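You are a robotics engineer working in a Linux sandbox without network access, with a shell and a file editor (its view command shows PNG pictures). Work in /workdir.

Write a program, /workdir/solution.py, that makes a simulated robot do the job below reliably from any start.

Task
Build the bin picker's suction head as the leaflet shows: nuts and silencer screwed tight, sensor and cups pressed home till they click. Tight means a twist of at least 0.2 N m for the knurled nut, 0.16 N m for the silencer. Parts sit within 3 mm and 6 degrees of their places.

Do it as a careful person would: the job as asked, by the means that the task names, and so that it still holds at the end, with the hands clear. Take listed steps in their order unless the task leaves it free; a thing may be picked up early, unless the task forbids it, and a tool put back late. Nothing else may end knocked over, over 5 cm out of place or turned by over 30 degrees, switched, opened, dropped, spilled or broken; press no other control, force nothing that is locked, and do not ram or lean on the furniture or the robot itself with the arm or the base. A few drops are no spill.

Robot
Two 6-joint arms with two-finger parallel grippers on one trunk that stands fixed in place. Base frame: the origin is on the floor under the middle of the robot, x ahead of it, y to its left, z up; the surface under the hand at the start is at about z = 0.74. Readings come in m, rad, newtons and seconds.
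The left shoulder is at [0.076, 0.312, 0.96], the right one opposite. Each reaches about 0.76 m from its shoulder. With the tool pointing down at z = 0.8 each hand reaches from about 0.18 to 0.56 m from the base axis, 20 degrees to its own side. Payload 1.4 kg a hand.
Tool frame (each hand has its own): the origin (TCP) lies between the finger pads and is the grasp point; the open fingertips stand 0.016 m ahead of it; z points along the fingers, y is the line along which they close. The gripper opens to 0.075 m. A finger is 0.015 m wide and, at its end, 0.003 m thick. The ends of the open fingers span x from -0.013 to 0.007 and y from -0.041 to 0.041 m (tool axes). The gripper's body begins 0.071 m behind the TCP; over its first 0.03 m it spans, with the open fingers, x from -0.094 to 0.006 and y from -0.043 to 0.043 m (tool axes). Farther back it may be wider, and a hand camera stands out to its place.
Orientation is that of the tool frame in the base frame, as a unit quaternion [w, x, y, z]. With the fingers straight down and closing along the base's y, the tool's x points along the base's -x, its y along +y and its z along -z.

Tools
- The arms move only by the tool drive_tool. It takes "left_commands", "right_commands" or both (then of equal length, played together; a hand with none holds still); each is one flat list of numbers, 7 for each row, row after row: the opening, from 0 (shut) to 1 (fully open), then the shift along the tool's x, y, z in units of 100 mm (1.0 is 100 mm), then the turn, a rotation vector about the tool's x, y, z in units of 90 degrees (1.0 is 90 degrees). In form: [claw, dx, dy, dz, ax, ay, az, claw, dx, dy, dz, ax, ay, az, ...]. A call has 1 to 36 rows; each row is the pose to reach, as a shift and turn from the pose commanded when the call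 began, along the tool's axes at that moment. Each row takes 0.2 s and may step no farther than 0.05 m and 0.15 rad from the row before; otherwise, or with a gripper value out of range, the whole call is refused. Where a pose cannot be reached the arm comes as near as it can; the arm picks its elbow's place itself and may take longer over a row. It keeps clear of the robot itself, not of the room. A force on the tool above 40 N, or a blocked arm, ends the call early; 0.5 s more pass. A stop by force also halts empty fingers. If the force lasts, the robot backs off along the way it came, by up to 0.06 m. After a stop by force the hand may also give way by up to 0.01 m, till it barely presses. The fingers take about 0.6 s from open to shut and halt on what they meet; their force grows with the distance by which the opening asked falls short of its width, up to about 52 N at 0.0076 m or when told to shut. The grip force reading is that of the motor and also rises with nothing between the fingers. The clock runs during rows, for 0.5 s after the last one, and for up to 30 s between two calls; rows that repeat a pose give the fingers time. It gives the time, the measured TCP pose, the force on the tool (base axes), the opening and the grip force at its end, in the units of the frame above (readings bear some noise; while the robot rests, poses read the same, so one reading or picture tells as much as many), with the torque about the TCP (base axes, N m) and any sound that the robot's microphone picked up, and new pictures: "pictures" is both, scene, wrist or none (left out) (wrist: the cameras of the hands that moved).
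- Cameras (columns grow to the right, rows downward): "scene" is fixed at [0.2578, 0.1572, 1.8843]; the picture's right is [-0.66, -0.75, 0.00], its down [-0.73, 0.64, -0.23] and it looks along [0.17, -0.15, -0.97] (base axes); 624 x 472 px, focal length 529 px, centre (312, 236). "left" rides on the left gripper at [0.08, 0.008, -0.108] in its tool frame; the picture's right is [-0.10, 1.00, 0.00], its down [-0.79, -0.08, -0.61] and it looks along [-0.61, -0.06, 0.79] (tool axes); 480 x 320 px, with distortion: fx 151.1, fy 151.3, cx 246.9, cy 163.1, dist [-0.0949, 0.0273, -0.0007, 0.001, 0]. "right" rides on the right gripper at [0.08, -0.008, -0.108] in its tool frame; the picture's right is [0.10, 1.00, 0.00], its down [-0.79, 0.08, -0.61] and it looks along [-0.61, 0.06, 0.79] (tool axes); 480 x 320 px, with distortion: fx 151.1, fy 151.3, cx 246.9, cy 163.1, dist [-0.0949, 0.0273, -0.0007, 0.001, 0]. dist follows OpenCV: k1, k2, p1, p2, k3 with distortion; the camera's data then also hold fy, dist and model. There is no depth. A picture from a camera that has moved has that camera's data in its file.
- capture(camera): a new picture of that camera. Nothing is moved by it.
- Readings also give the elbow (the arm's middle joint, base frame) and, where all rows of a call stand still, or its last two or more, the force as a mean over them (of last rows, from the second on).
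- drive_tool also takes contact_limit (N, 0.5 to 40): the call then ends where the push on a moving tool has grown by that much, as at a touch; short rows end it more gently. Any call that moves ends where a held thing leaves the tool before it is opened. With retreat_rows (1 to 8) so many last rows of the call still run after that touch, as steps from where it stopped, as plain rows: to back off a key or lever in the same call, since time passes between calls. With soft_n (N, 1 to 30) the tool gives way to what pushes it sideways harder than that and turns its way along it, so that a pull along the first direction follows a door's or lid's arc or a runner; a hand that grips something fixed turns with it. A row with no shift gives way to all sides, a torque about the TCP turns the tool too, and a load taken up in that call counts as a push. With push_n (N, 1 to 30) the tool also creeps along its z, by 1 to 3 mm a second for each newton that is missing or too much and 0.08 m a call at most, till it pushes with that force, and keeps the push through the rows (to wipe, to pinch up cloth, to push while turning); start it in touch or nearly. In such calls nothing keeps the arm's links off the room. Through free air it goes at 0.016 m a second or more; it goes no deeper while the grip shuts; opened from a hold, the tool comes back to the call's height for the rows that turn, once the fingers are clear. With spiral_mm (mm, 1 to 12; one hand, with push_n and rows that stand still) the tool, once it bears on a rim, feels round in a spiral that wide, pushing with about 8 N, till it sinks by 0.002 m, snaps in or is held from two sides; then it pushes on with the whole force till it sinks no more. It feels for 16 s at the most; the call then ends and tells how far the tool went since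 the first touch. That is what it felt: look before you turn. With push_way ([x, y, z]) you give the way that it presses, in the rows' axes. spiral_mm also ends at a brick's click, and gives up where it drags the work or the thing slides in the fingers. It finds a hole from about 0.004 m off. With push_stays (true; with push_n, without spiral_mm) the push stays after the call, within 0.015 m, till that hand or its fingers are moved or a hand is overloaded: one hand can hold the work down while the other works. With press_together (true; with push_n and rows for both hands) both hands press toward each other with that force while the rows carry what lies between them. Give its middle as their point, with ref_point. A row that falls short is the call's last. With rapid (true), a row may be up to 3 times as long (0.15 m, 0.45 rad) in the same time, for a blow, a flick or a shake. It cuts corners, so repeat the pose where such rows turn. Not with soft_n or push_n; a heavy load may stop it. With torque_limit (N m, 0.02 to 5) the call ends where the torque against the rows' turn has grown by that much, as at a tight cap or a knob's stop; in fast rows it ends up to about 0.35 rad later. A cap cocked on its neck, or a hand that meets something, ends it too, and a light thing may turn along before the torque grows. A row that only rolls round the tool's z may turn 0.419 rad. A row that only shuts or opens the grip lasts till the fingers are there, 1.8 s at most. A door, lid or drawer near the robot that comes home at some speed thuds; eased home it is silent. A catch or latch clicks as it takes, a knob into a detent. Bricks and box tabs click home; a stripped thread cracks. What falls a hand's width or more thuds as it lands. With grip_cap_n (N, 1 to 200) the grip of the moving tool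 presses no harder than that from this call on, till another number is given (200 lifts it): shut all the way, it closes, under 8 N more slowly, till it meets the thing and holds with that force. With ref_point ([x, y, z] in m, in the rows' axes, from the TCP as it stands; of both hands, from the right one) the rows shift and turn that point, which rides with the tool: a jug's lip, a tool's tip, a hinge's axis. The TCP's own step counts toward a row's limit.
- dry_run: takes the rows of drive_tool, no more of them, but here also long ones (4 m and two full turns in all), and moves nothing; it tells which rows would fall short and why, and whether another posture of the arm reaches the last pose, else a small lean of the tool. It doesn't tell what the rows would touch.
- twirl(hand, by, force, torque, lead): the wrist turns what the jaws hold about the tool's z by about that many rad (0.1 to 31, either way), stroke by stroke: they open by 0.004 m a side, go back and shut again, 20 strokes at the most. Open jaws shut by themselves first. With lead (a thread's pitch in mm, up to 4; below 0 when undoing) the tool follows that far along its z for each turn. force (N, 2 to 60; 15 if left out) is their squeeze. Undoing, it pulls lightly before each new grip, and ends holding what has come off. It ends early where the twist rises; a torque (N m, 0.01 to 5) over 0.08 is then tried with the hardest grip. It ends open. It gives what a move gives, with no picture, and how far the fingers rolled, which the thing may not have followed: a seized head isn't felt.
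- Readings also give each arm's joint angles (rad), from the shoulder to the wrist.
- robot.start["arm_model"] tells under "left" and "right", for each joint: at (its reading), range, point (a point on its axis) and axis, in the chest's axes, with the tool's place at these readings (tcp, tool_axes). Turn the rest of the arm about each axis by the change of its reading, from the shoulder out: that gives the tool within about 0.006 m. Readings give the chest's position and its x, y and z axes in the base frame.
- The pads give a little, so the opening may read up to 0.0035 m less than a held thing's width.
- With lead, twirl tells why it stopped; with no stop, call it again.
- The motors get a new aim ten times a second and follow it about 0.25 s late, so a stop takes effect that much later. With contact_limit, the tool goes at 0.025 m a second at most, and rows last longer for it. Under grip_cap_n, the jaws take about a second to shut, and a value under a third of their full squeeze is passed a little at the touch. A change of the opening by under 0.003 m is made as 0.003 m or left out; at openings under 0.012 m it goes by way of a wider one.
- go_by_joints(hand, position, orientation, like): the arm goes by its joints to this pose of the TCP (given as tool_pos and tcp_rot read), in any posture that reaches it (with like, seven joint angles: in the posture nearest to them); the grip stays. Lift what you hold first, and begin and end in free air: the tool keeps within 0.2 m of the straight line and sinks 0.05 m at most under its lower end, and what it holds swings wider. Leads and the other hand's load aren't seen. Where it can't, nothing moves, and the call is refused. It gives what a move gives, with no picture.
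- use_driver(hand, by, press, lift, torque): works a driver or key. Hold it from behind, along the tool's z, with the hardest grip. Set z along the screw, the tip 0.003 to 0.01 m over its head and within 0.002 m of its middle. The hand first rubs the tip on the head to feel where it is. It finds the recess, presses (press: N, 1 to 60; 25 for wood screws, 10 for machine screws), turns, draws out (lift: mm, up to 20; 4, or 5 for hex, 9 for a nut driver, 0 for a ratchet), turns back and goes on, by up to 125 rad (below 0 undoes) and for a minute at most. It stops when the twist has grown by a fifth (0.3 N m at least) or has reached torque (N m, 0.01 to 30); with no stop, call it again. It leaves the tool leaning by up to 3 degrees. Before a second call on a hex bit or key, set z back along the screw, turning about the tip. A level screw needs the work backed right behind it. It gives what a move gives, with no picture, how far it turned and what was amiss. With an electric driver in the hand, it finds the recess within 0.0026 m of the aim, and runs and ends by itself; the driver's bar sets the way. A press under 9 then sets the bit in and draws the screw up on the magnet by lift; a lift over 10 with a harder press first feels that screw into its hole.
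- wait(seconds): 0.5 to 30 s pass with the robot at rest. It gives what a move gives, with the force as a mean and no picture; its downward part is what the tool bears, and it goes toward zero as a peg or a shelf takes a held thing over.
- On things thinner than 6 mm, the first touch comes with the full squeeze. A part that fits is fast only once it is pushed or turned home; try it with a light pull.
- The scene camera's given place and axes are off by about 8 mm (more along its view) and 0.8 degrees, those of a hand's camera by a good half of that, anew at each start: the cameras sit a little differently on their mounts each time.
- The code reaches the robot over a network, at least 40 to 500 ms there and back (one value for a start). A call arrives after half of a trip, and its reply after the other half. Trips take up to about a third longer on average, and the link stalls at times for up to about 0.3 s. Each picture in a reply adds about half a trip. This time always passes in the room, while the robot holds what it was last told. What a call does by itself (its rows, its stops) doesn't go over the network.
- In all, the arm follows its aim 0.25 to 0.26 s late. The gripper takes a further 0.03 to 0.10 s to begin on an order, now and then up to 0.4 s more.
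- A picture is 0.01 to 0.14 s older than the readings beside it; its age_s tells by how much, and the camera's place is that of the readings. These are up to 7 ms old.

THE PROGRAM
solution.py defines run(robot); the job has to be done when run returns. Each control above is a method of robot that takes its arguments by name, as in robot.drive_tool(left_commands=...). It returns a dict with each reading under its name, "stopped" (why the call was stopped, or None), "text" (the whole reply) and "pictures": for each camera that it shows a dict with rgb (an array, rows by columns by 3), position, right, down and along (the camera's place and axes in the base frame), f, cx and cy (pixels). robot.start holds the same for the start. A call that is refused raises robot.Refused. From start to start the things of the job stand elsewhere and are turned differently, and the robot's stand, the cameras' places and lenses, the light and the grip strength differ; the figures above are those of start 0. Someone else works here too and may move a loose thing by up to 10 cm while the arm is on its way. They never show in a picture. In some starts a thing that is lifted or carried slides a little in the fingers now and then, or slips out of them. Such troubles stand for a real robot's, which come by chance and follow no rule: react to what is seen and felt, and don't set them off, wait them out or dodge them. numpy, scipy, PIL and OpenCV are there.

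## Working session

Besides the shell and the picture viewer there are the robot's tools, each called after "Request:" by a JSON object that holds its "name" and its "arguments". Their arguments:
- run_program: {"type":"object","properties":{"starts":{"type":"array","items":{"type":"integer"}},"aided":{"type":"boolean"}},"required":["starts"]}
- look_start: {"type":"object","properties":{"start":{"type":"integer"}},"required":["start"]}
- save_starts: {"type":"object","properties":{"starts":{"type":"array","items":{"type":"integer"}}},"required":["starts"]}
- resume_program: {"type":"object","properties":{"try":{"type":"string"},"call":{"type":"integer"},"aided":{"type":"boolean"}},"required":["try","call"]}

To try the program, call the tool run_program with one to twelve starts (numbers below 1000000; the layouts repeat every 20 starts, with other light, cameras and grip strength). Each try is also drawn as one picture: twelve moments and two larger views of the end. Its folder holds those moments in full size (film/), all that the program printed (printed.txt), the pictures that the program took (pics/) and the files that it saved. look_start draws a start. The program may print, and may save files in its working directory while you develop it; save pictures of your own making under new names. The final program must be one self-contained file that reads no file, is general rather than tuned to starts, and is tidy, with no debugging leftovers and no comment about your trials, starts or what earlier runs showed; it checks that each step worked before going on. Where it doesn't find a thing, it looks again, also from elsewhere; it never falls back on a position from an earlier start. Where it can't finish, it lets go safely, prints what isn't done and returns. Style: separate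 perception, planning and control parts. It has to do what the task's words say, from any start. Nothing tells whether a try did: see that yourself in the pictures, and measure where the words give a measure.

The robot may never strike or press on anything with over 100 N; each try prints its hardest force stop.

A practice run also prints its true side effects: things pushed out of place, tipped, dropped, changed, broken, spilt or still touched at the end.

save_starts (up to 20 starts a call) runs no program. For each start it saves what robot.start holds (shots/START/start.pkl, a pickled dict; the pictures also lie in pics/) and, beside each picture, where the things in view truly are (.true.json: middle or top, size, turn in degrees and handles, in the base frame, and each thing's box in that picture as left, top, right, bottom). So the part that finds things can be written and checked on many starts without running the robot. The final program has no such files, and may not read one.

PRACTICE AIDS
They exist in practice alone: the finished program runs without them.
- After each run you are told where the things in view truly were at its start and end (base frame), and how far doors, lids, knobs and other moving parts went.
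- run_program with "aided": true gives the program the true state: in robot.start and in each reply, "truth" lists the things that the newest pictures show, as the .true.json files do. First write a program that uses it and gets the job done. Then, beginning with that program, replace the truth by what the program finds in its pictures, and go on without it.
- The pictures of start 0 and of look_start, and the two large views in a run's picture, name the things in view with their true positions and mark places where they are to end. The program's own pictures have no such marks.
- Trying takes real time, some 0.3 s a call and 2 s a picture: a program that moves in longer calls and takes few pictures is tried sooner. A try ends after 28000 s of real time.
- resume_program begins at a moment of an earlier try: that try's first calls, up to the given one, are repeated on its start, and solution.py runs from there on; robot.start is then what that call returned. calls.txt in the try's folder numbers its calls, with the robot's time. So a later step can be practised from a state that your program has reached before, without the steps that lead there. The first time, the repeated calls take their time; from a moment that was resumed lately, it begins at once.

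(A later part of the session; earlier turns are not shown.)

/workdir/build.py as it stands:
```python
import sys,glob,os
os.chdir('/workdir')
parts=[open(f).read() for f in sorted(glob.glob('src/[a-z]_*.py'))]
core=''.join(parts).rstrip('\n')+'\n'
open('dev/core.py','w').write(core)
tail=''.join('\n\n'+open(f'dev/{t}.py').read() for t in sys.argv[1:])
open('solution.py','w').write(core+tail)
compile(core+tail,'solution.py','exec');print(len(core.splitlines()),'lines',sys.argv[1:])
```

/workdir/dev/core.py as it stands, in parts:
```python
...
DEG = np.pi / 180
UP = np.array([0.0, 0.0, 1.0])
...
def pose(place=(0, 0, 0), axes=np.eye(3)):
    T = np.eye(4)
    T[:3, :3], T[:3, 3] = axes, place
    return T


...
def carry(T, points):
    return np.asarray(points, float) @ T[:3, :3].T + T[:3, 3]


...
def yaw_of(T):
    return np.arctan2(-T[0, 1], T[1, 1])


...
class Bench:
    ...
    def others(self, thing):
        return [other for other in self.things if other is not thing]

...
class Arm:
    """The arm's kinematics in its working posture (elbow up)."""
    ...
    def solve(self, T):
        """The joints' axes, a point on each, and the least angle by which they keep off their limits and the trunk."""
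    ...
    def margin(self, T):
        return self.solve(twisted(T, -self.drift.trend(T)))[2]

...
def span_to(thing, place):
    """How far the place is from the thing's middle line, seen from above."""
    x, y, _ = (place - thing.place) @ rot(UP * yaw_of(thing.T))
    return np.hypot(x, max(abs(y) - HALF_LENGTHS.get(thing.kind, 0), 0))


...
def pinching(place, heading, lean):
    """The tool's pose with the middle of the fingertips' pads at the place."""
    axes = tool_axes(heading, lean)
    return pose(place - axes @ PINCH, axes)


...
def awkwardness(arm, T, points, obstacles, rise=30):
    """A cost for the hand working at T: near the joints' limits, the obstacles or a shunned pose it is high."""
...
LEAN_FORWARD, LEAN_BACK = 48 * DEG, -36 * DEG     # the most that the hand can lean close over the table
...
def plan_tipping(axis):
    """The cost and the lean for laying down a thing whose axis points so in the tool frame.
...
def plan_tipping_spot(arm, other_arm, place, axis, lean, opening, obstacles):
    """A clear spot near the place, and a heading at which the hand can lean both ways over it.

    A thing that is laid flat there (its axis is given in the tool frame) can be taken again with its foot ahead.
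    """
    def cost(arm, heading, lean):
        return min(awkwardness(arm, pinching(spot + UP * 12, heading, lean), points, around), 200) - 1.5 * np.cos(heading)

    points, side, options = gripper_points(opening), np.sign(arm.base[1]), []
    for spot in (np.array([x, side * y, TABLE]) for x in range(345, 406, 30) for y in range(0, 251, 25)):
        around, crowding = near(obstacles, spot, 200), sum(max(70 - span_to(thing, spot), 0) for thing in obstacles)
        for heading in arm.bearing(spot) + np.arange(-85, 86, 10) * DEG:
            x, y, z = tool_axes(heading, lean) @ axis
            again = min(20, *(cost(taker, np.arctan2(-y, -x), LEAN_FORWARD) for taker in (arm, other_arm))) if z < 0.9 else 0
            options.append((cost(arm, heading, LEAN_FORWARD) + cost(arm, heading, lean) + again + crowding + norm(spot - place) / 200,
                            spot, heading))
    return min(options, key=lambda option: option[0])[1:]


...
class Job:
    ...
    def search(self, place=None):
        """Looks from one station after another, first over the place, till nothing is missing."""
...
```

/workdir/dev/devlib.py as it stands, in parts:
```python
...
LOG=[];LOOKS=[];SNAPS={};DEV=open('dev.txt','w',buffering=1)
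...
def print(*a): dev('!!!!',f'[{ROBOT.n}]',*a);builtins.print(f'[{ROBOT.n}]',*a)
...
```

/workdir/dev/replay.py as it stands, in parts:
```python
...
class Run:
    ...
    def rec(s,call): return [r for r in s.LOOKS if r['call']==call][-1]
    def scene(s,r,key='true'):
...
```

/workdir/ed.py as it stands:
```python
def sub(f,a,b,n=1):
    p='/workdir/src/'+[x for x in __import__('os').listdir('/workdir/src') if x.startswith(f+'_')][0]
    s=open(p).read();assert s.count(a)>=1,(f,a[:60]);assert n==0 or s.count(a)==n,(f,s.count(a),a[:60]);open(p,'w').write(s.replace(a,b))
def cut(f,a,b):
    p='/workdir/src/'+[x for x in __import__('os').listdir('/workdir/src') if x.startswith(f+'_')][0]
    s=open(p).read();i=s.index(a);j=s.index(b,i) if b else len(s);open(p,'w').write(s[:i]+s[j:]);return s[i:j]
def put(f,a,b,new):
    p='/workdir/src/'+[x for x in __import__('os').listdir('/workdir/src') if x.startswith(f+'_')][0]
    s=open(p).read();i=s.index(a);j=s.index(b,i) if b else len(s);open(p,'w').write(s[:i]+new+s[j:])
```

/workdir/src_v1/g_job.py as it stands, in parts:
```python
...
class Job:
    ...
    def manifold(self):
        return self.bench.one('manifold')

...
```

```bash
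cd /workdir; sed -n '/\[15\] found/,$p' runs/051_start148/dev.txt | cut -c1-215 | head -110
```

```text
!!!! [15] found nut mid=[269.4 167.9 753.8] tilt=89 yaw=-45
######## stand up nut mid=[269.4 167.9 753.8] tilt=89 yaw=-45 call 15 t=67 cpu=21 real=106
---- pick nut [264.0 173.3 753.7] r c=3.2 ln=48 h=135>
[16] l move w=75.1 F=[-1.2 0.3 -0.5] Mz=-0.04 off=[-0.3 -0.2 -0.1] [0.1 -0.4 -0.2]
[17] r move q=0.87 sur=[-3.2 -2.0 -4.7] nut:0.48 w=40.9 F=[-0.4 0.9 0.3] Mz=0.00 off=[-3.2 -3.9 -6.3] [-0.0 -0.3 0.3] TRUE=[270 168 754] 90/-129 e-t=[-3.4 -0.4 0.0]
[17] r move q=0.86 sur=[-0.1 0.7 -0.7] nut:0.67 w=40.9 F=[-0.4 0.9 0.3] Mz=0.00 off=[-3.3 -3.2 -7.0] [-0.2 -0.7 0.2] TRUE=[270 168 754] 90/-129 e-t=[-2.3 -0.9 -0.1]
      attitude 0.51 nut mid=[274.3 164.5 753.9] tilt=89 yaw=138
[18] r settle q=-1.00 sur=[0.0 0.0 0.0] nut:-1.00 w=40.9 F=[-2.2 -1.4 0.4] Mz=-0.06 off=[0.3 -0.3 -0.5] [-0.2 0.1 -0.1] TRUE=[270 168 754] 90/-129 e-t=[-2.3 -0.9 -0.2]
[19] r pick q=-1.00 sur=[0.0 0.0 0.0] nut:-1.00 w=26.4 F=[0.5 1.2 0.5] Mz=-0.02 TRUE=[271 168 754] 90/-131 e-t=[-3.3 -0.9 -0.2]
---- lay down axis=[6.6 -0.0 -7.5] lean=-36
[20] r move q=0.86 sur=[-0.2 -1.2 -1.2]  w=26.4 F=[-0.8 0.7 0.4] Mz=0.01 off=[-0.5 -1.1 -2.5] [-0.2 0.6 -0.5] TRUE=[ 348 -104  785] 90/51 e-t=[-4.6 2.5 0.8]
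[21] r lay_down w=26.4 F=[-0.7 0.0 0.2] Mz=-0.02 off=[3.3 0.7 -0.2] [0.2 -0.5 0.1]
[22] r lay_down w=26.4 F=[0.4 -0.3 4.5] Mz=0.00 off=[1.6 1.0 4.7] [0.3 0.0 -0.1]
[24] r lay_down q=0.90 sur=[0.5 -0.9 -0.1] nut:0.53 w=40.3 F=[-1.6 -4.7 0.6] Mz=-0.02 off=[0.7 -1.0 0.5] [-0.0 -0.2 -0.0] TRUE=[ 348 -104  785] 90/51 e-t=[-0.9 5.7 -37.5]
      attitude 0.77 nut mid=[349.6 -98.6 748.1] tilt=178 yaw=-15
---- pick nut [349.4 -98.6 755.7] r c=11.8 ln=48 h=-30>
[25] r move q=0.83 sur=[0.8 0.3 -0.3] nut:0.82 w=40.3 F=[0.5 0.3 0.3] Mz=0.00 off=[-0.4 -0.3 -1.9] [-0.2 0.1 -0.3] TRUE=[ 348 -104  785] 90/51 e-t=[0.9 5.9 -37.1]
      attitude 0.74 nut mid=[350.0 -98.0 748.0] tilt=179 yaw=-40
[26] r settle q=0.90 sur=[1.7 -0.9 0.5] nut:0.73 w=40.3 F=[-0.3 0.2 0.3] Mz=0.01 off=[0.9 -2.2 0.2] [-0.2 0.3 0.2] TRUE=[ 348 -104  785] 90/51 e-t=[0.8 5.6 -37.2]
[27] r settle q=0.87 sur=[-0.0 -0.8 -0.4] nut:0.73 w=40.3 F=[0.3 2.1 -0.2] Mz=0.03 off=[0.7 -0.3 1.2] [0.1 -0.2 -0.2] TRUE=[ 348 -104  785] 90/51 e-t=[0.8 5.4 -37.0]
[28] r pick q=0.84 sur=[0.1 0.0 0.1] nut:0.70 w=25.8 F=[0.3 -0.5 -0.2] Mz=-0.03 TRUE=[351 -99 748] 180/-12 e-t=[-2.2 0.3 -0.4]
---- lay down axis=[7.3 0.0 6.9] lean=-36
[29] r move q=0.88 sur=[-0.7 -0.8 0.1]  w=25.8 F=[1.8 0.6 -1.5] Mz=0.02 off=[-1.1 -0.6 -0.2] [0.2 0.2 0.1] TRUE=[ 345 -101  789] 180/-22 e-t=[-2.7 0.7 0.3]
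[30] r lay_down w=25.8 F=[-1.5 0.0 -0.3] Mz=-0.01 off=[1.9 0.1 -1.2] [-0.2 -0.5 0.1]
[31] r lay_down w=25.8 F=[-0.4 -0.8 4.0] Mz=0.01 off=[1.4 0.6 2.4] [0.2 -0.4 0.0]
[33] r lay_down q=0.88 sur=[-0.3 -0.3 0.2] nut:0.96 w=40.9 F=[-1.2 -3.1 0.5] Mz=0.00 off=[-0.2 0.4 0.9] [0.2 0.1 0.3] TRUE=[352 -96 754] 90/51 e-t=[-1.0 -1.1 -0.3]
      attitude 0.82 nut mid=[352.3 -97.1 753.7] tilt=90 yaw=142
---- pick nut [358.3 -101.9 753.7] l c=0.5 ln=48 h=-38>
[34] r move w=40.9 F=[0.3 0.2 0.0] Mz=-0.02 off=[-1.5 -0.9 -0.6] [0.0 0.0 -0.0]
[35] l move q=0.90 sur=[-0.9 4.9 -5.4] nut:0.77 w=40.9 F=[-0.2 -0.7 0.5] Mz=0.04 off=[-0.7 5.9 -7.2] [0.6 -0.1 -0.1] TRUE=[352 -96 754] 90/51 e-t=[-0.9 -1.1 -0.2]
      attitude 0.73 nut mid=[352.5 -97.4 753.8] tilt=90 yaw=140
[36] l settle q=0.84 sur=[-0.1 0.2 -0.4] nut:0.75 w=40.9 F=[-1.3 1.9 0.9] Mz=0.00 off=[0.8 -0.1 0.4] [0.3 0.1 0.2] TRUE=[352 -96 754] 90/51 e-t=[-1.0 -1.3 -0.2]
[37] l pick q=0.79 sur=[0.4 0.8 -0.2] nut:0.70 w=26.4 F=[-0.3 -0.2 0.4] Mz=0.02 TRUE=[352 -96 754] 90/-129 e-t=[-1.0 -1.4 -0.1]
---- lay down axis=[6.7 -0.0 -7.4] lean=-36
[38] l move q=0.82 sur=[1.7 0.9 1.3]  w=26.4 F=[0.8 0.1 -0.1] Mz=0.00 off=[-0.4 -0.9 -1.8] [-0.8 -1.2 -0.8] TRUE=[372  74 785] 91/-28 e-t=[-0.3 -0.5 -0.0]
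[39] l lay_down w=26.4 F=[0.8 -0.7 0.0] Mz=-0.02 off=[2.4 -0.3 10.8] [0.0 -0.3 -0.2] STOP stopped in row 17 (left hand): the arm was blocked; the commanded pose is now the measured one
      TEXT ['the left forearm leant on something, up to 11 N', 'stopped in row 17 (left hand): the arm was blocked; the commanded pose is now the measured one']
!!!! [39] again the left arm was stopped: stopped in row 17 (left hand): the arm was blocked; the commanded pose is now the measured one
######## recover (None,) call 39 t=170 cpu=33 real=230
[40] l free w=26.4 F=[3.9 -0.8 -0.6] Mz=0.02 off=[1.8 -0.6 10.1] [0.1 -0.2 -0.0]
---- lay down axis=[6.7 -0.0 -7.4] lean=-36
[41] l move q=0.87 sur=[-0.2 -0.1 0.4]  w=26.4 F=[-0.5 -0.5 0.4] Mz=0.02 off=[-2.5 0.5 -2.6] [-0.1 0.4 -0.1] TRUE=[371  76 784] 90/-179 e-t=[-1.8 -0.9 0.2]
[42] l lay_down w=26.4 F=[-2.5 1.3 2.1] Mz=-0.01 off=[-0.6 -0.3 6.9] [0.2 -0.3 -0.2]
      TEXT ['the left forearm leant on something, up to 4 N']
[43] l lay_down w=26.4 F=[-10.8 2.3 8.4] Mz=0.00 off=[-0.1 1.7 14.7] [1.0 -0.2 -0.5]
      TEXT ['the left forearm leant on something, up to 15 N']
      TEXT ['the left forearm leant on something, up to 14 N']
[45] l lay_down q=0.86 sur=[-0.3 0.1 -0.4] nut:0.28 w=40.3 F=[-1.8 4.8 0.7] Mz=0.00 off=[-0.8 -1.2 -0.2] [0.1 -0.1 -0.1] TRUE=[389  90 754] 90/-20 e-t=[-17.3 -13.5 -6.4]
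      attitude 0.26 nut mid=[372.3 75.7 747.6] tilt=0 yaw=0
!!!! [45] found nut mid=[374.2 76.3 747.6] tilt=0 yaw=0
[46] l move q=1.00 sur=[0.1 0.3 -0.6] nut:0.02 w=40.3 F=[-4.0 4.4 0.9] Mz=-0.10 off=[-1.9 1.1 -1.4] [-0.0 -0.0 0.1] TRUE=[389  90 754] 90/-20 e-t=[-17.3 -13.5 -6.4]
[46] l move q=1.00 sur=[0.1 0.2 -0.0] nut:0.02 w=40.3 F=[-4.0 4.4 0.9] Mz=-0.10 off=[-1.8 1.2 -1.4] [-0.0 -0.0 0.1] TRUE=[389  90 754] 90/-20 e-t=[-17.3 -13.5 -6.4]
      attitude 0.12 nut mid=[376.5 81.9 753.8] tilt=89 yaw=-118
!!!! [46] again the nut is not where it was
######## recover (array([374.2, 76.3, 740.0]),) call 46 t=201 cpu=37 real=265
[47] l move q=0.91 sur=[-1.1 0.2 -1.4]  w=75.1 F=[0.2 -0.3 0.5] Mz=-0.01 off=[-1.3 0.2 -1.4] [0.2 -0.2 0.3]
      attitude 0.01 nut mid=[637.3 255.9 747.6] tilt=0 yaw=0
      attitude 0.62 nut mid=[392.9 92.7 753.8] tilt=90 yaw=-116
      attitude 0.44 nut mid=[514.0 126.3 756.5] tilt=64 yaw=-6
      attitude 0.03 nut mid=[659.0 -124.6 753.7] tilt=90 yaw=61
      attitude 0.06 nut mid=[667.5 146.2 753.7] tilt=90 yaw=-58
      attitude 0.09 nut mid=[578.4 8.0 758.7] tilt=90 yaw=-89
      attitude 0.23 nut mid=[662.0 394.5 753.7] tilt=90 yaw=91
      attitude 0.26 nut mid=[693.5 169.7 753.7] tilt=90 yaw=-73
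!!!! [47] found nut mid=[392.9 92.7 753.8] tilt=90 yaw=-116
######## stand up nut mid=[392.9 92.7 753.8] tilt=90 yaw=-116 call 47 t=204 cpu=40 real=271
---- pick nut [396.2 99.6 753.8] r c=1.4 ln=48 h=64>
[48] l move w=75.1 F=[-1.1 -1.5 -1.4] Mz=-0.03 off=[2.0 -1.2 -0.2] [-0.1 -0.1 -0.2]
[49] r move q=0.88 sur=[2.7 -2.6 -0.3] nut:0.56 w=40.9 F=[0.8 0.1 0.6] Mz=-0.02 off=[4.0 -4.6 -4.7] [-0.9 -0.6 0.2] TRUE=[389  90 754] 90/-20 e-t=[1.5 2.7 -0.3]
      attitude 0.46 nut mid=[391.8 90.3 753.8] tilt=90 yaw=-98
!!!! [49] again the nut rests otherwise than it seemed
######## recover (None,) call 49 t=217 cpu=41 real=282
!!!! [49] found nut mid=[391.8 90.3 753.8] tilt=90 yaw=-98
######## stand up nut mid=[391.8 90.3 753.8] tilt=90 yaw=-98 call 49 t=217 cpu=41 real=282
---- pick nut [392.9 97.8 753.7] r c=1.7 ln=48 h=82>
[50] r move q=0.80 sur=[-1.1 0.6 -0.4] nut:0.50 w=40.9 F=[-1.1 0.7 0.1] Mz=0.04 off=[-3.0 -1.3 -4.0] [-0.5 0.1 0.3] TRUE=[389  90 754] 90/-20 e-t=[-0.1 0.3 -0.5]
      attitude 0.49 nut mid=[389.7 85.3 753.8] tilt=91 yaw=65
!!!! [50] again the nut rests otherwise than it seemed
######## recover (None,) call 50 t=221 cpu=42 real=286
!!!! [50] found nut mid=[389.7 85.3 753.8] tilt=91 yaw=65
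######## stand up nut mid=[389.7 85.3 753.8] tilt=91 yaw=65 call 50 t=221 cpu=42 real=286
---- pick nut [386.4 78.3 753.8] l c=4.3 ln=48 h=-115>
[51] r move w=40.9 F=[3.6 -0.8 1.2] Mz=-0.06 off=[-0.2 -1.1 0.1] [0.3 -0.1 -0.2]
[52] l move q=1.00 sur=[1.2 -0.5 2.3] nut:0.96 w=40.9 F=[0.7 -0.3 0.8] Mz=-0.02 off=[-1.3 -2.5 -1.1] [0.0 0.5 0.1] TRUE=[389  90 754] 90/-20 e-t=[-2.2 -3.2 -0.2]
      attitude 0.82 nut mid=[389.7 87.0 753.8] tilt=89 yaw=67
[53] l settle q=0.67 sur=[0.1 -0.3 -0.2] nut:0.87 w=40.9 F=[-1.5 -0.3 1.3] Mz=0.03 off=[-2.3 0.7 -2.5] [0.1 0.0 0.1] TRUE=[389  90 754] 90/-20 e-t=[-1.7 -3.0 -0.4]
[54] l settle q=0.79 sur=[0.7 0.7 -0.4] nut:0.92 w=40.9 F=[0.5 -0.5 0.3] Mz=-0.07 off=[2.4 -0.3 1.0] [-0.1 -0.1 0.1] TRUE=[389  90 754] 90/-20 e-t=[-1.7 -2.9 -0.5]
[55] l settle q=0.74 sur=[0.6 -0.0 -0.1] nut:0.87 w=40.9 F=[-0.8 -0.3 0.1] Mz=0.00 off=[0.1 0.4 -0.1] [-0.1 -0.0 0.0] TRUE=[389  90 754] 90/-20 e-t=[-1.5 -2.8 -0.6]
[56] l pick q=0.71 sur=[0.4 -0.2 -0.1] nut:0.70 w=25.8 F=[1.9 -0.2 -0.0] Mz=0.02 TRUE=[388  90 753] 90/-22 e-t=[-0.6 -2.6 -0.0]
---- lay down axis=[6.7 0.0 -7.4] lean=-36
[57] l move q=0.83 sur=[0.4 0.6 -0.5]  w=25.8 F=[0.8 0.1 -0.5] Mz=-0.01 off=[-0.5 0.4 0.4] [-0.3 0.1 0.2] TRUE=[373  77 787] 89/129 e-t=[-1.4 -1.7 1.1]
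[58] l lay_down w=25.8 F=[-5.0 0.7 2.4] Mz=-0.03 off=[1.9 -0.4 8.8] [0.0 -0.7 -0.0]
      TEXT ['the left forearm leant on something, up to 6 N']
[59] l lay_down w=25.8 F=[-5.6 2.1 6.7] Mz=-0.01 off=[2.1 1.7 16.6] [0.7 -0.8 -0.5]
      TEXT ['the left forearm leant on something, up to 15 N']
      TEXT ['the left forearm leant on something, up to 15 N']
[61] l lay_down q=0.88 sur=[0.2 -0.6 0.6] nut:0.15 w=40.9 F=[-1.7 3.9 0.9] Mz=-0.03 off=[-0.6 0.8 -1.3] [0.3 0.5 -0.3] TRUE=[404 114 748] 180/-126 e-t=[-29.1 -36.8 -0.4]
      attitude 0.16 nut mid=[375.9 83.2 747.6] tilt=0 yaw=0
[62] l move q=1.00 sur=[-0.5 -0.7 -0.4] nut:0.00 w=40.9 F=[-0.6 0.3 1.1] Mz=-0.04 off=[-0.9 -0.4 -2.9] [0.2 0.1 0.0] TRUE=[404 114 748] 180/-126 e-t=[-29.1 -36.8 -0.4]
[62] l move q=1.00 sur=[0.0 0.0 -0.1] nut:0.00 w=40.9 F=[-0.6 0.3 1.1] Mz=-0.04 off=[-0.9 -0.4 -2.9] [0.2 0.0 0.0] TRUE=[404 114 748] 180/-126 e-t=[-29.1 -36.8 -0.4]
      attitude 0.04 nut mid=[377.4 77.0 747.6] tilt=0 yaw=0
!!!! [62] again the nut is not where it was
######## recover (array([377.4, 77.0, 740.0]),) call 62 t=272 cpu=47 real=344
[63] l move q=0.97 sur=[-0.7 -1.0 -1.0]  w=74.8 F=[1.4 -2.1 1.2] Mz=0.03 off=[0.8 -2.9 0.2] [0.3 -0.4 0.2]
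!!!! [63] found nut mid=[402.7 113.7 747.6] tilt=0 yaw=0
[64] l move q=1.00 sur=[0.1 0.1 0.6] nut:0.55 w=40.9 F=[2.3 -0.3 0.5] Mz=0.02 off=[0.3 1.1 -1.7] [0.1 0.1 0.0] TRUE=[404 114 748] 180/-126 e-t=[-4.1 1.2 -0.5]
      attitude 0.78 nut mid=[405.8 112.5 747.8] tilt=179 yaw=-116
!!!! [64] again the nut rests otherwise than it seemed
[65] l move w=40.9 F=[0.5 0.5 -0.9] Mz=0.00 off=[0.1 -0.1 0.3] [-0.0 -0.2 -0.2]
######## end call 65 t=286 cpu=49 real=355
```

```bash
cd /workdir; sed -n '/\[69\] found/,/\[85\] found/p' runs/051_start147/dev.txt | cut -c1-235 | head -50; echo; sed -n '/\[14\] found/,$p' runs/051_start141/dev.txt | cut -c1-215 | head -30
```

```text
!!!! [69] found nut mid=[272.6 91.0 753.9] tilt=88 yaw=-14
######## stand up nut mid=[272.6 91.0 753.9] tilt=88 yaw=-14 call 69 t=244 cpu=46 real=325
---- pick nut [265.2 92.9 753.7] r c=8.8 ln=48 h=151>
[70] l move w=75.0 F=[-1.1 -1.0 -0.7] Mz=-0.02 off=[-0.4 -1.0 1.3] [-0.1 -0.3 -0.1]
[71] r move q=0.00 sur=[-2.9 -1.5 -2.0] nut:0.69 w=40.0 F=[-1.1 -0.7 0.4] Mz=-0.01 off=[-3.9 -2.3 -1.1] [-0.3 -0.2 0.1] TRUE=[275  96 754] 90/71 e-t=[-3.9 -4.1 0.0]
      attitude 0.62 nut mid=[271.7 91.7 753.8] tilt=91 yaw=-21
[72] r settle q=-1.00 sur=[0.0 0.0 0.0] nut:-1.00 w=40.0 F=[-0.6 -0.5 2.2] Mz=0.06 off=[0.3 -1.0 -0.3] [0.1 0.2 0.3] TRUE=[275  96 754] 90/71 e-t=[-3.9 -4.1 -0.1]
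[73] r pick q=-1.00 sur=[0.0 0.0 0.0] nut:-1.00 w=25.6 F=[1.5 1.7 0.3] Mz=0.03 TRUE=[273  95 753] 90/55 e-t=[-1.9 -3.1 0.9]
---- lay down axis=[6.4 -0.1 -7.7] lean=-36
      TEXT ['right hand out of reach, approached as far as the arm can: row 15 (row 15: joint 4, 6 at its end (1 is at the shoulder); short by 0.003 m and 0.157 rad)']
!!!! [74] again the right arm was stopped: out of reach
######## recover (None,) call 74 t=267 cpu=49 real=348
[75] r free w=25.6 F=[1.1 0.8 -0.4] Mz=0.02 off=[-2.0 1.4 -0.4] [0.3 0.5 0.3]
---- lay down axis=[6.4 -0.1 -7.7] lean=-36
      TEXT ['right hand out of reach, approached as far as the arm can: row 13 (row 13: joint 4 at its end (1 is at the shoulder); short by 0.002 m and 0.052 rad)']
!!!! [76] again the right arm was stopped: out of reach
######## recover (None,) call 76 t=274 cpu=50 real=358
[77] r free w=25.6 F=[2.2 1.9 -0.2] Mz=-0.01 off=[-2.1 -1.1 0.9] [-0.0 0.1 0.4]
---- lay down axis=[6.4 -0.1 -7.7] lean=-36
      TEXT ['right hand out of reach, approached as far as the arm can: row 10 (row 10: joint 4 at its end (1 is at the shoulder); short by 0.004 m and 0.07 rad)']
!!!! [78] again the right arm was stopped: out of reach
######## recover (None,) call 78 t=281 cpu=52 real=368
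[79] r free w=25.6 F=[0.7 0.3 -0.4] Mz=0.03 off=[0.3 -0.1 1.5] [0.2 -0.3 0.2]
---- lay down axis=[6.4 -0.1 -7.7] lean=-36
[81] r move q=0.91 sur=[-0.1 -0.6 -0.3]  w=25.6 F=[-0.8 -0.8 0.4] Mz=-0.06 off=[-3.1 -6.1 -4.1] [-0.3 0.5 0.4] TRUE=[ 347 -132  782] 90/-135 e-t=[-5.1 1.8 1.9]
[82] r lay_down w=25.6 F=[-1.6 0.6 0.5] Mz=0.00 off=[1.5 0.6 -0.8] [-0.1 -0.1 0.0]
[83] r lay_down w=25.6 F=[-1.5 0.6 4.1] Mz=0.02 off=[1.6 1.5 4.7] [0.4 0.1 -0.3]
[85] r lay_down q=0.96 sur=[-0.6 0.4 0.7] nut:0.58 w=40.6 F=[-1.2 -2.1 1.3] Mz=0.03 off=[0.3 2.4 2.9] [0.0 0.2 0.2] TRUE=[ 349 -122  748] 180/-117 e-t=[-7.8 4.2 -1.2]
      attitude 0.70 nut mid=[348.1 -124.9 747.9] tilt=179 yaw=-71
!!!! [85] found nut mid=[348.1 -124.9 747.9] tilt=179 yaw=-71

!!!! [14] found nut mid=[237.5 189.6 747.6] tilt=0 yaw=0
[15] l move w=75.0 F=[-1.2 -0.1 -0.9] Mz=-0.04 off=[-0.1 0.3 1.8] [0.2 -0.6 -0.5]
[16] r move q=0.86 sur=[-5.2 -0.5 -6.7] nut:0.74 w=40.9 F=[-0.1 0.6 0.6] Mz=0.00 off=[-3.6 0.0 -6.2] [-1.3 -0.9 0.2] TRUE=[234 192 748] 0/-55 e-t=[-1.9 -0.3 -0.5]
      attitude 0.64 nut mid=[236.6 189.1 747.6] tilt=0 yaw=0
[17] r settle q=0.80 sur=[2.0 -2.0 -0.4] nut:0.74 w=40.9 F=[-0.8 0.6 1.0] Mz=0.00 off=[0.8 -3.7 -3.2] [-0.8 0.0 0.1] TRUE=[234 192 748] 0/-55 e-t=[-2.2 -0.3 -0.8]
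[18] r settle q=0.73 sur=[1.1 1.0 -1.1] nut:0.66 w=40.9 F=[4.8 10.6 -0.9] Mz=0.03 off=[1.6 2.5 -0.6] [0.0 -0.3 -0.3] TRUE=[234 192 748] 0/-55 e-t=[-2.4 -0.4 -0.7]
[19] r settle q=0.79 sur=[-0.8 -0.3 -0.5] nut:0.70 w=40.9 F=[2.0 6.8 -0.6] Mz=0.00 off=[-0.9 -0.3 -1.8] [0.1 0.2 0.1] TRUE=[234 192 748] 0/-55 e-t=[-2.6 -0.5 -0.7]
!!!! [20] UP [([234, 192, 748], 0), ([473, 224, 748], 0)]
######## drop nut call 20 t=84 cpu=21 real=126
---- pick nut [476.7 219.9 740.0] l c=3.3 ln=24 h=-11>[23, -77]
[21] r move w=40.9 F=[0.2 0.4 0.3] Mz=-0.06 off=[-1.3 0.8 1.8] [-0.1 0.0 -0.3]
[22] l move q=1.00 sur=[1.0 -2.3 -0.6] nut:0.00 w=40.9 F=[0.9 -0.8 -1.4] Mz=-0.02 off=[-0.4 -1.4 -2.4] [0.2 0.3 0.4] TRUE=[421 264 748] 0/-59 e-t=[50.9 -39.7 -0.4]
[22] l move q=1.00 sur=[0.0 -0.0 -0.0] nut:0.00 w=40.9 F=[0.9 -0.8 -1.4] Mz=-0.02 off=[-0.4 -1.4 -2.4] [0.2 0.2 0.4] TRUE=[421 264 748] 0/-59 e-t=[50.9 -39.7 -0.4]
      attitude 0.06 nut mid=[470.3 221.6 753.7] tilt=90 yaw=0
!!!! [22] drop failed the nut is not where it was
######## recover () call 22 t=95 cpu=22 real=137
[23] l move q=0.87 sur=[-5.6 -1.9 -0.1]  w=75.0 F=[-3.6 0.6 -0.3] Mz=0.02 off=[-5.2 -1.7 4.2] [-2.1 -2.4 -0.9]
      attitude 0.33 nut mid=[479.3 -160.7 756.5] tilt=103 yaw=91
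      attitude 0.62 nut mid=[607.4 134.2 755.7] tilt=62 yaw=-93
      attitude 0.31 nut mid=[613.3 11.9 758.8] tilt=89 yaw=12
      attitude 0.00 nut mid=[553.6 85.1 752.6] tilt=0 yaw=0
      attitude 0.53 nut mid=[617.4 79.9 758.7] tilt=90 yaw=-176
######## drop nut call 23 t=100 cpu=24 real=145
---- pick nut [607.7 140.9 752.1] l c=216.2 ln=21 h=-6>[23, -57]
!!!! [23] drop failed the nut is out of reach
######## recover () call 23 t=100 cpu=25 real=146
[24] l move q=0.77 sur=[-1.2 2.1 -1.0]  w=75.0 F=[4.1 -1.6 0.5] Mz=-0.01 off=[0.3 3.3 -0.1] [-0.2 -0.5 0.1]
      attitude 0.27 nut mid=[478.1 -164.6 755.0] tilt=78 yaw=88
      attitude 0.58 nut mid=[607.3 134.0 755.7] tilt=62 yaw=-92
      attitude 0.29 nut mid=[611.5 36.4 758.7] tilt=90 yaw=159
```

```bash
cd /workdir/dev; export OMP_NUM_THREADS=1 OPENBLAS_NUM_THREADS=1; grep -l "leant on" ../runs/0[3-5]*/dev.txt | head -30; cat > u25.py <<'E'
from replay import *
import re
for d in sorted(glob.glob('/workdir/runs/04[2-9]_*')+glob.glob('/workdir/runs/051*')):
    try: L=pickle.load(open(d+'/log.pkl','rb'))[0]
    except Exception: continue
    for i,l in enumerate(L):
        r=l[2];m=re.search(r'the (left|right) (\w+) leant[^\n]*',r.get('text',''))
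        if m:
            s=m.group(1);arm=Arm(L[0][2] if 'arm_model' in L[0][2] else pickle.load(open('/workdir/runs/051_start148/log.pkl','rb'))[0][0][2],s)
            w,x,y,z=r[s+'_tcp_rot'];T=pose(np.array(r[s+'_tool_pos'])*1000,Rotation.from_quat([x,y,z,w]).as_matrix())
            _,p,mg=arm.solve(T);print(d[-12:],i,m.group(0),'tcp',T[:3,3],'wrist',p[4],'knuckle',p[3],'elbow',p[2],f'{mg:.2f} h={yaw_of(T)/DEG:.0f}')
E
python3 u25.py
```

```text
../runs/051_start147/dev.txt
../runs/051_start148/dev.txt
051_start147 22 the left forearm leant on something, up to 8 N tcp [381.3 79.4 784.2] wrist [479.3 172.9 890.3] knuckle [502.3 165.9 960.3] elbow [297.1 228.1 1093.1] 0.43 h=40
051_start147 23 the left forearm leant on something, up to 14 N tcp [381.6 81.6 782.5] wrist [480.4 173.3 889.4] knuckle [504.0 166.2 959.2] elbow [298.3 228.2 1091.2] 0.42 h=40
051_start147 24 the left forearm leant on something, up to 13 N tcp [383.5 81.4 811.6] wrist [481.9 173.0 918.9] knuckle [505.2 166.0 988.8] elbow [290.6 230.6 1104.4] 0.35 h=39
051_start148 39 the left forearm leant on something, up to 11 N tcp [376.7 74.7 777.8] wrist [476.5 159.3 889.5] knuckle [498.6 151.8 959.7] elbow [295.2 220.6 1092.0] 0.44 h=37
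051_start148 42 the left forearm leant on something, up to 4 N tcp [373.5 74.0 774.0] wrist [473.5 158.2 885.8] knuckle [495.6 150.6 956.0] elbow [294.8 219.5 1092.2] 0.46 h=37
051_start148 43 the left forearm leant on something, up to 15 N tcp [374.9 77.3 771.7] wrist [475.2 159.8 884.5] knuckle [497.8 152.2 954.5] elbow [296.3 220.3 1090.1] 0.45 h=37
051_start148 44 the left forearm leant on something, up to 14 N tcp [373.9 77.4 800.3] wrist [474.9 159.7 912.6] knuckle [497.8 152.0 982.5] elbow [288.4 222.8 1103.8] 0.37 h=36
051_start148 58 the left forearm leant on something, up to 6 N tcp [375.6 74.2 775.2] wrist [474.8 158.9 887.3] knuckle [496.6 151.6 957.6] elbow [294.8 220.2 1092.5] 0.45 h=37
051_start148 59 the left forearm leant on something, up to 15 N tcp [376.3 76.9 772.9] wrist [475.9 159.7 886.1] knuckle [497.9 152.3 956.4] elbow [295.8 220.5 1091.0] 0.45 h=36
051_start148 60 the left forearm leant on something, up to 15 N tcp [377.3 78.3 800.4] wrist [476.9 161.3 913.5] knuckle [499.1 153.9 983.7] elbow [288.7 223.9 1103.9] 0.38 h=36
```

```bash
cd /workdir; python3 - <<'E'
import sys;sys.path.insert(0,'/workdir')
from ed import *
sub('e',"""        return min(awkwardness(arm, pinching(spot + UP * 12, heading, lean), points, around), 200) - 1.5 * np.cos(heading)
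""","""        T = pinching(spot + UP * 12, heading, lean)
        cramped = sum(max(125 - span_to(thing, carry(T, arm.WRIST_IN_TOOL)), 0) for thing in obstacles if thing.kind == 'manifold')
        return min(awkwardness(arm, T, points, around), 200) + cramped - 1.5 * np.cos(heading)
""")
sub('e','''"""A clear spot near the place, and a heading at which the hand can lean both ways over it.''','''"""A clear spot near the place, and a heading at which the hand can lean both ways over it with its wrist off the manifold.''')
sub('e',"for x in range(345, 406, 30)","for x in range(315, 406, 30)")
E
python3 build.py devlib x21; cat dev/x21.py; cd dev; export OMP_NUM_THREADS=1 OPENBLAS_NUM_THREADS=1; cat > u26.py <<'E'
from replay import *
import time
for d,call in(('051_start148',38),('051_start148',20),('051_start147',81)):
    R=Run(d);b,h,l=R.scene(R.rec(call));arms=[Arm(R.LOG[0][2],s) for s in('left','right')]
    for a,o in(arms,arms[::-1]):
      for axis in ((0.66,0,-0.75),(0.73,0,0.69),(-0.66,0,0.75)):
        axis=np.array(axis);lean=plan_tipping(axis)[1];t=time.time()
        spot,hd=plan_tipping_spot(a,o,np.array([400,100*np.sign(a.base[1]),740]),axis,lean,41,b.others(h.load))
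        T=pinching(spot+UP*12,hd,lean);F=pinching(spot+UP*12,hd,LEAN_FORWARD)
        print(d,call,axis,f'{lean/DEG:.0f}',spot,f'{hd/DEG:.0f} m={a.margin(T):.2f} {a.margin(F):.2f}',carry(T,a.WRIST_IN_TOOL),f'{time.time()-t:.1f}s')
E
python3 u26.py
```

```text
1962 lines ['devlib', 'x21']
DROPS={0:('nut','silencer'),1:('sensor','silencer'),2:('filter','small cup'),3:('sensor','small cup')}
def drop(job,robot,kind,rng):
    B=job.bench;thing=B.all(kind)[-1 if kind=='filter' else 0];y=[y for k,y in LEAFLET if k==kind][0]
    way=job.best_way(thing,job.on_manifold(y,DECK));hand=way.hand
    job.pick(way,thing)
    up=shifted(hand.true,UP*rng.uniform(20,30));a=rng.uniform(0,2*np.pi);k={'silencer':0.9,'nut':0.9,'small cup':0.8,'large cup':0.8}.get(kind,0.4)
    tw=np.r_[rng.normal(0,6,2),0,np.cos(a)*k,np.sin(a)*k,0]
    T=within_reach(hand.arm,twisted(up,tw,carry(up,PINCH)),0.1)
    hand.travel([Leg(up,step=8),Leg(T,rest=1)]);place=thing.place;hand.let_go();B.things.remove(thing);B.dropped[kind]=place
    hand.follow([Leg(opening=75,rest=6),Leg(within_reach(hand.arm,shifted(T,UP*60)),rest=4)],picture=True)
    return place
def states(robot,kind): return [((np.array(t['centre'])*1e3).round().tolist(),t['tilt']) for t in robot.truth if NAMES.get(t['name'])==kind and (t['tilt']>10 or kind not in ('filter',))]
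def exp(robot):
    job=Job(robot);job.survey();rng=np.random.default_rng(start_no());B=job.bench
    for kind in DROPS[start_no()%4]:
        mark('drop '+kind);known=list(B.all(kind))
        try: place=drop(job,robot,kind,rng)
        except Trouble as e: print('drop failed',e);job.recover();continue
        for n in range(3):
            try:
                job.recover(place)
                if n==0: print(kind,'lies',states(robot,kind))
                thing=next(t for t in B.all(kind) if t not in known);print('found',att(thing))
                if thing.fallen: job.stand_up(thing)
                way=job.best_way(thing,job.free_spot(thing));job.approach(way,thing)
                way.hand.follow([Leg(shifted(way.hand.true,UP*40),rest=1)],picture=True)
                print(kind,'UP',states(robot,kind));break
            except Trouble as e: print('again',e);place=getattr(e,'place',None)
    job.withdraw()
051_start148 38 [0.7 0.0 -0.8] -36 [345.0 150.0 740.0] 47 m=0.59 0.40 [440.5 253.2 869.0] 1.6s
051_start148 38 [0.7 0.0 0.7] -36 [345.0 150.0 740.0] 47 m=0.59 0.40 [440.5 253.2 869.0] 3.1s
051_start148 38 [-0.7 0.0 0.8] 48 [375.0 75.0 740.0] -51 m=0.42 0.42 [310.4 153.5 904.1] 3.0s
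051_start148 38 [0.7 0.0 -0.8] -36 [345.0 -125.0 740.0] -43 m=0.55 0.42 [447.1 -221.7 869.0] 1.8s
051_start148 38 [0.7 0.0 0.7] -36 [345.0 -125.0 740.0] -43 m=0.55 0.42 [447.1 -221.7 869.0] 3.5s
051_start148 38 [-0.7 0.0 0.8] 48 [375.0 -75.0 740.0] 51 m=0.42 0.42 [310.4 -153.5 904.1] 3.3s
051_start148 20 [0.7 0.0 -0.8] -36 [345.0 150.0 740.0] 47 m=0.59 0.40 [440.5 253.2 869.0] 1.7s
051_start148 20 [0.7 0.0 0.7] -36 [345.0 150.0 740.0] 47 m=0.59 0.40 [440.5 253.2 869.0] 3.4s
051_start148 20 [-0.7 0.0 0.8] 48 [375.0 75.0 740.0] -51 m=0.42 0.42 [310.4 153.5 904.1] 3.1s
051_start148 20 [0.7 0.0 -0.8] -36 [345.0 -125.0 740.0] -43 m=0.55 0.42 [447.1 -221.7 869.0] 1.8s
051_start148 20 [0.7 0.0 0.7] -36 [345.0 -125.0 740.0] -43 m=0.55 0.42 [447.1 -221.7 869.0] 3.5s
051_start148 20 [-0.7 0.0 0.8] 48 [375.0 -75.0 740.0] 51 m=0.42 0.42 [310.4 -153.5 904.1] 3.3s
051_start147 81 [0.7 0.0 -0.8] -36 [345.0 150.0 740.0] 47 m=0.59 0.40 [440.5 253.2 869.0] 1.5s
051_start147 81 [0.7 0.0 0.7] -36 [345.0 150.0 740.0] 47 m=0.59 0.40 [440.5 253.2 869.0] 3.1s
051_start147 81 [-0.7 0.0 0.8] 48 [375.0 75.0 740.0] -51 m=0.42 0.42 [310.4 153.5 904.1] 3.0s
051_start147 81 [0.7 0.0 -0.8] -36 [345.0 -125.0 740.0] -43 m=0.55 0.42 [447.1 -221.7 869.0] 1.9s
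051_start147 81 [0.7 0.0 0.7] -36 [345.0 -125.0 740.0] -43 m=0.55 0.42 [447.1 -221.7 869.0] 3.5s
051_start147 81 [-0.7 0.0 0.8] 48 [375.0 -50.0 740.0] 53 m=0.49 0.49 [314.4 -131.6 904.1] 3.3s
```

```bash
cd /workdir; cp -r src src_v7; python3 build.py devlib
```

```text
1962 lines ['devlib']
```

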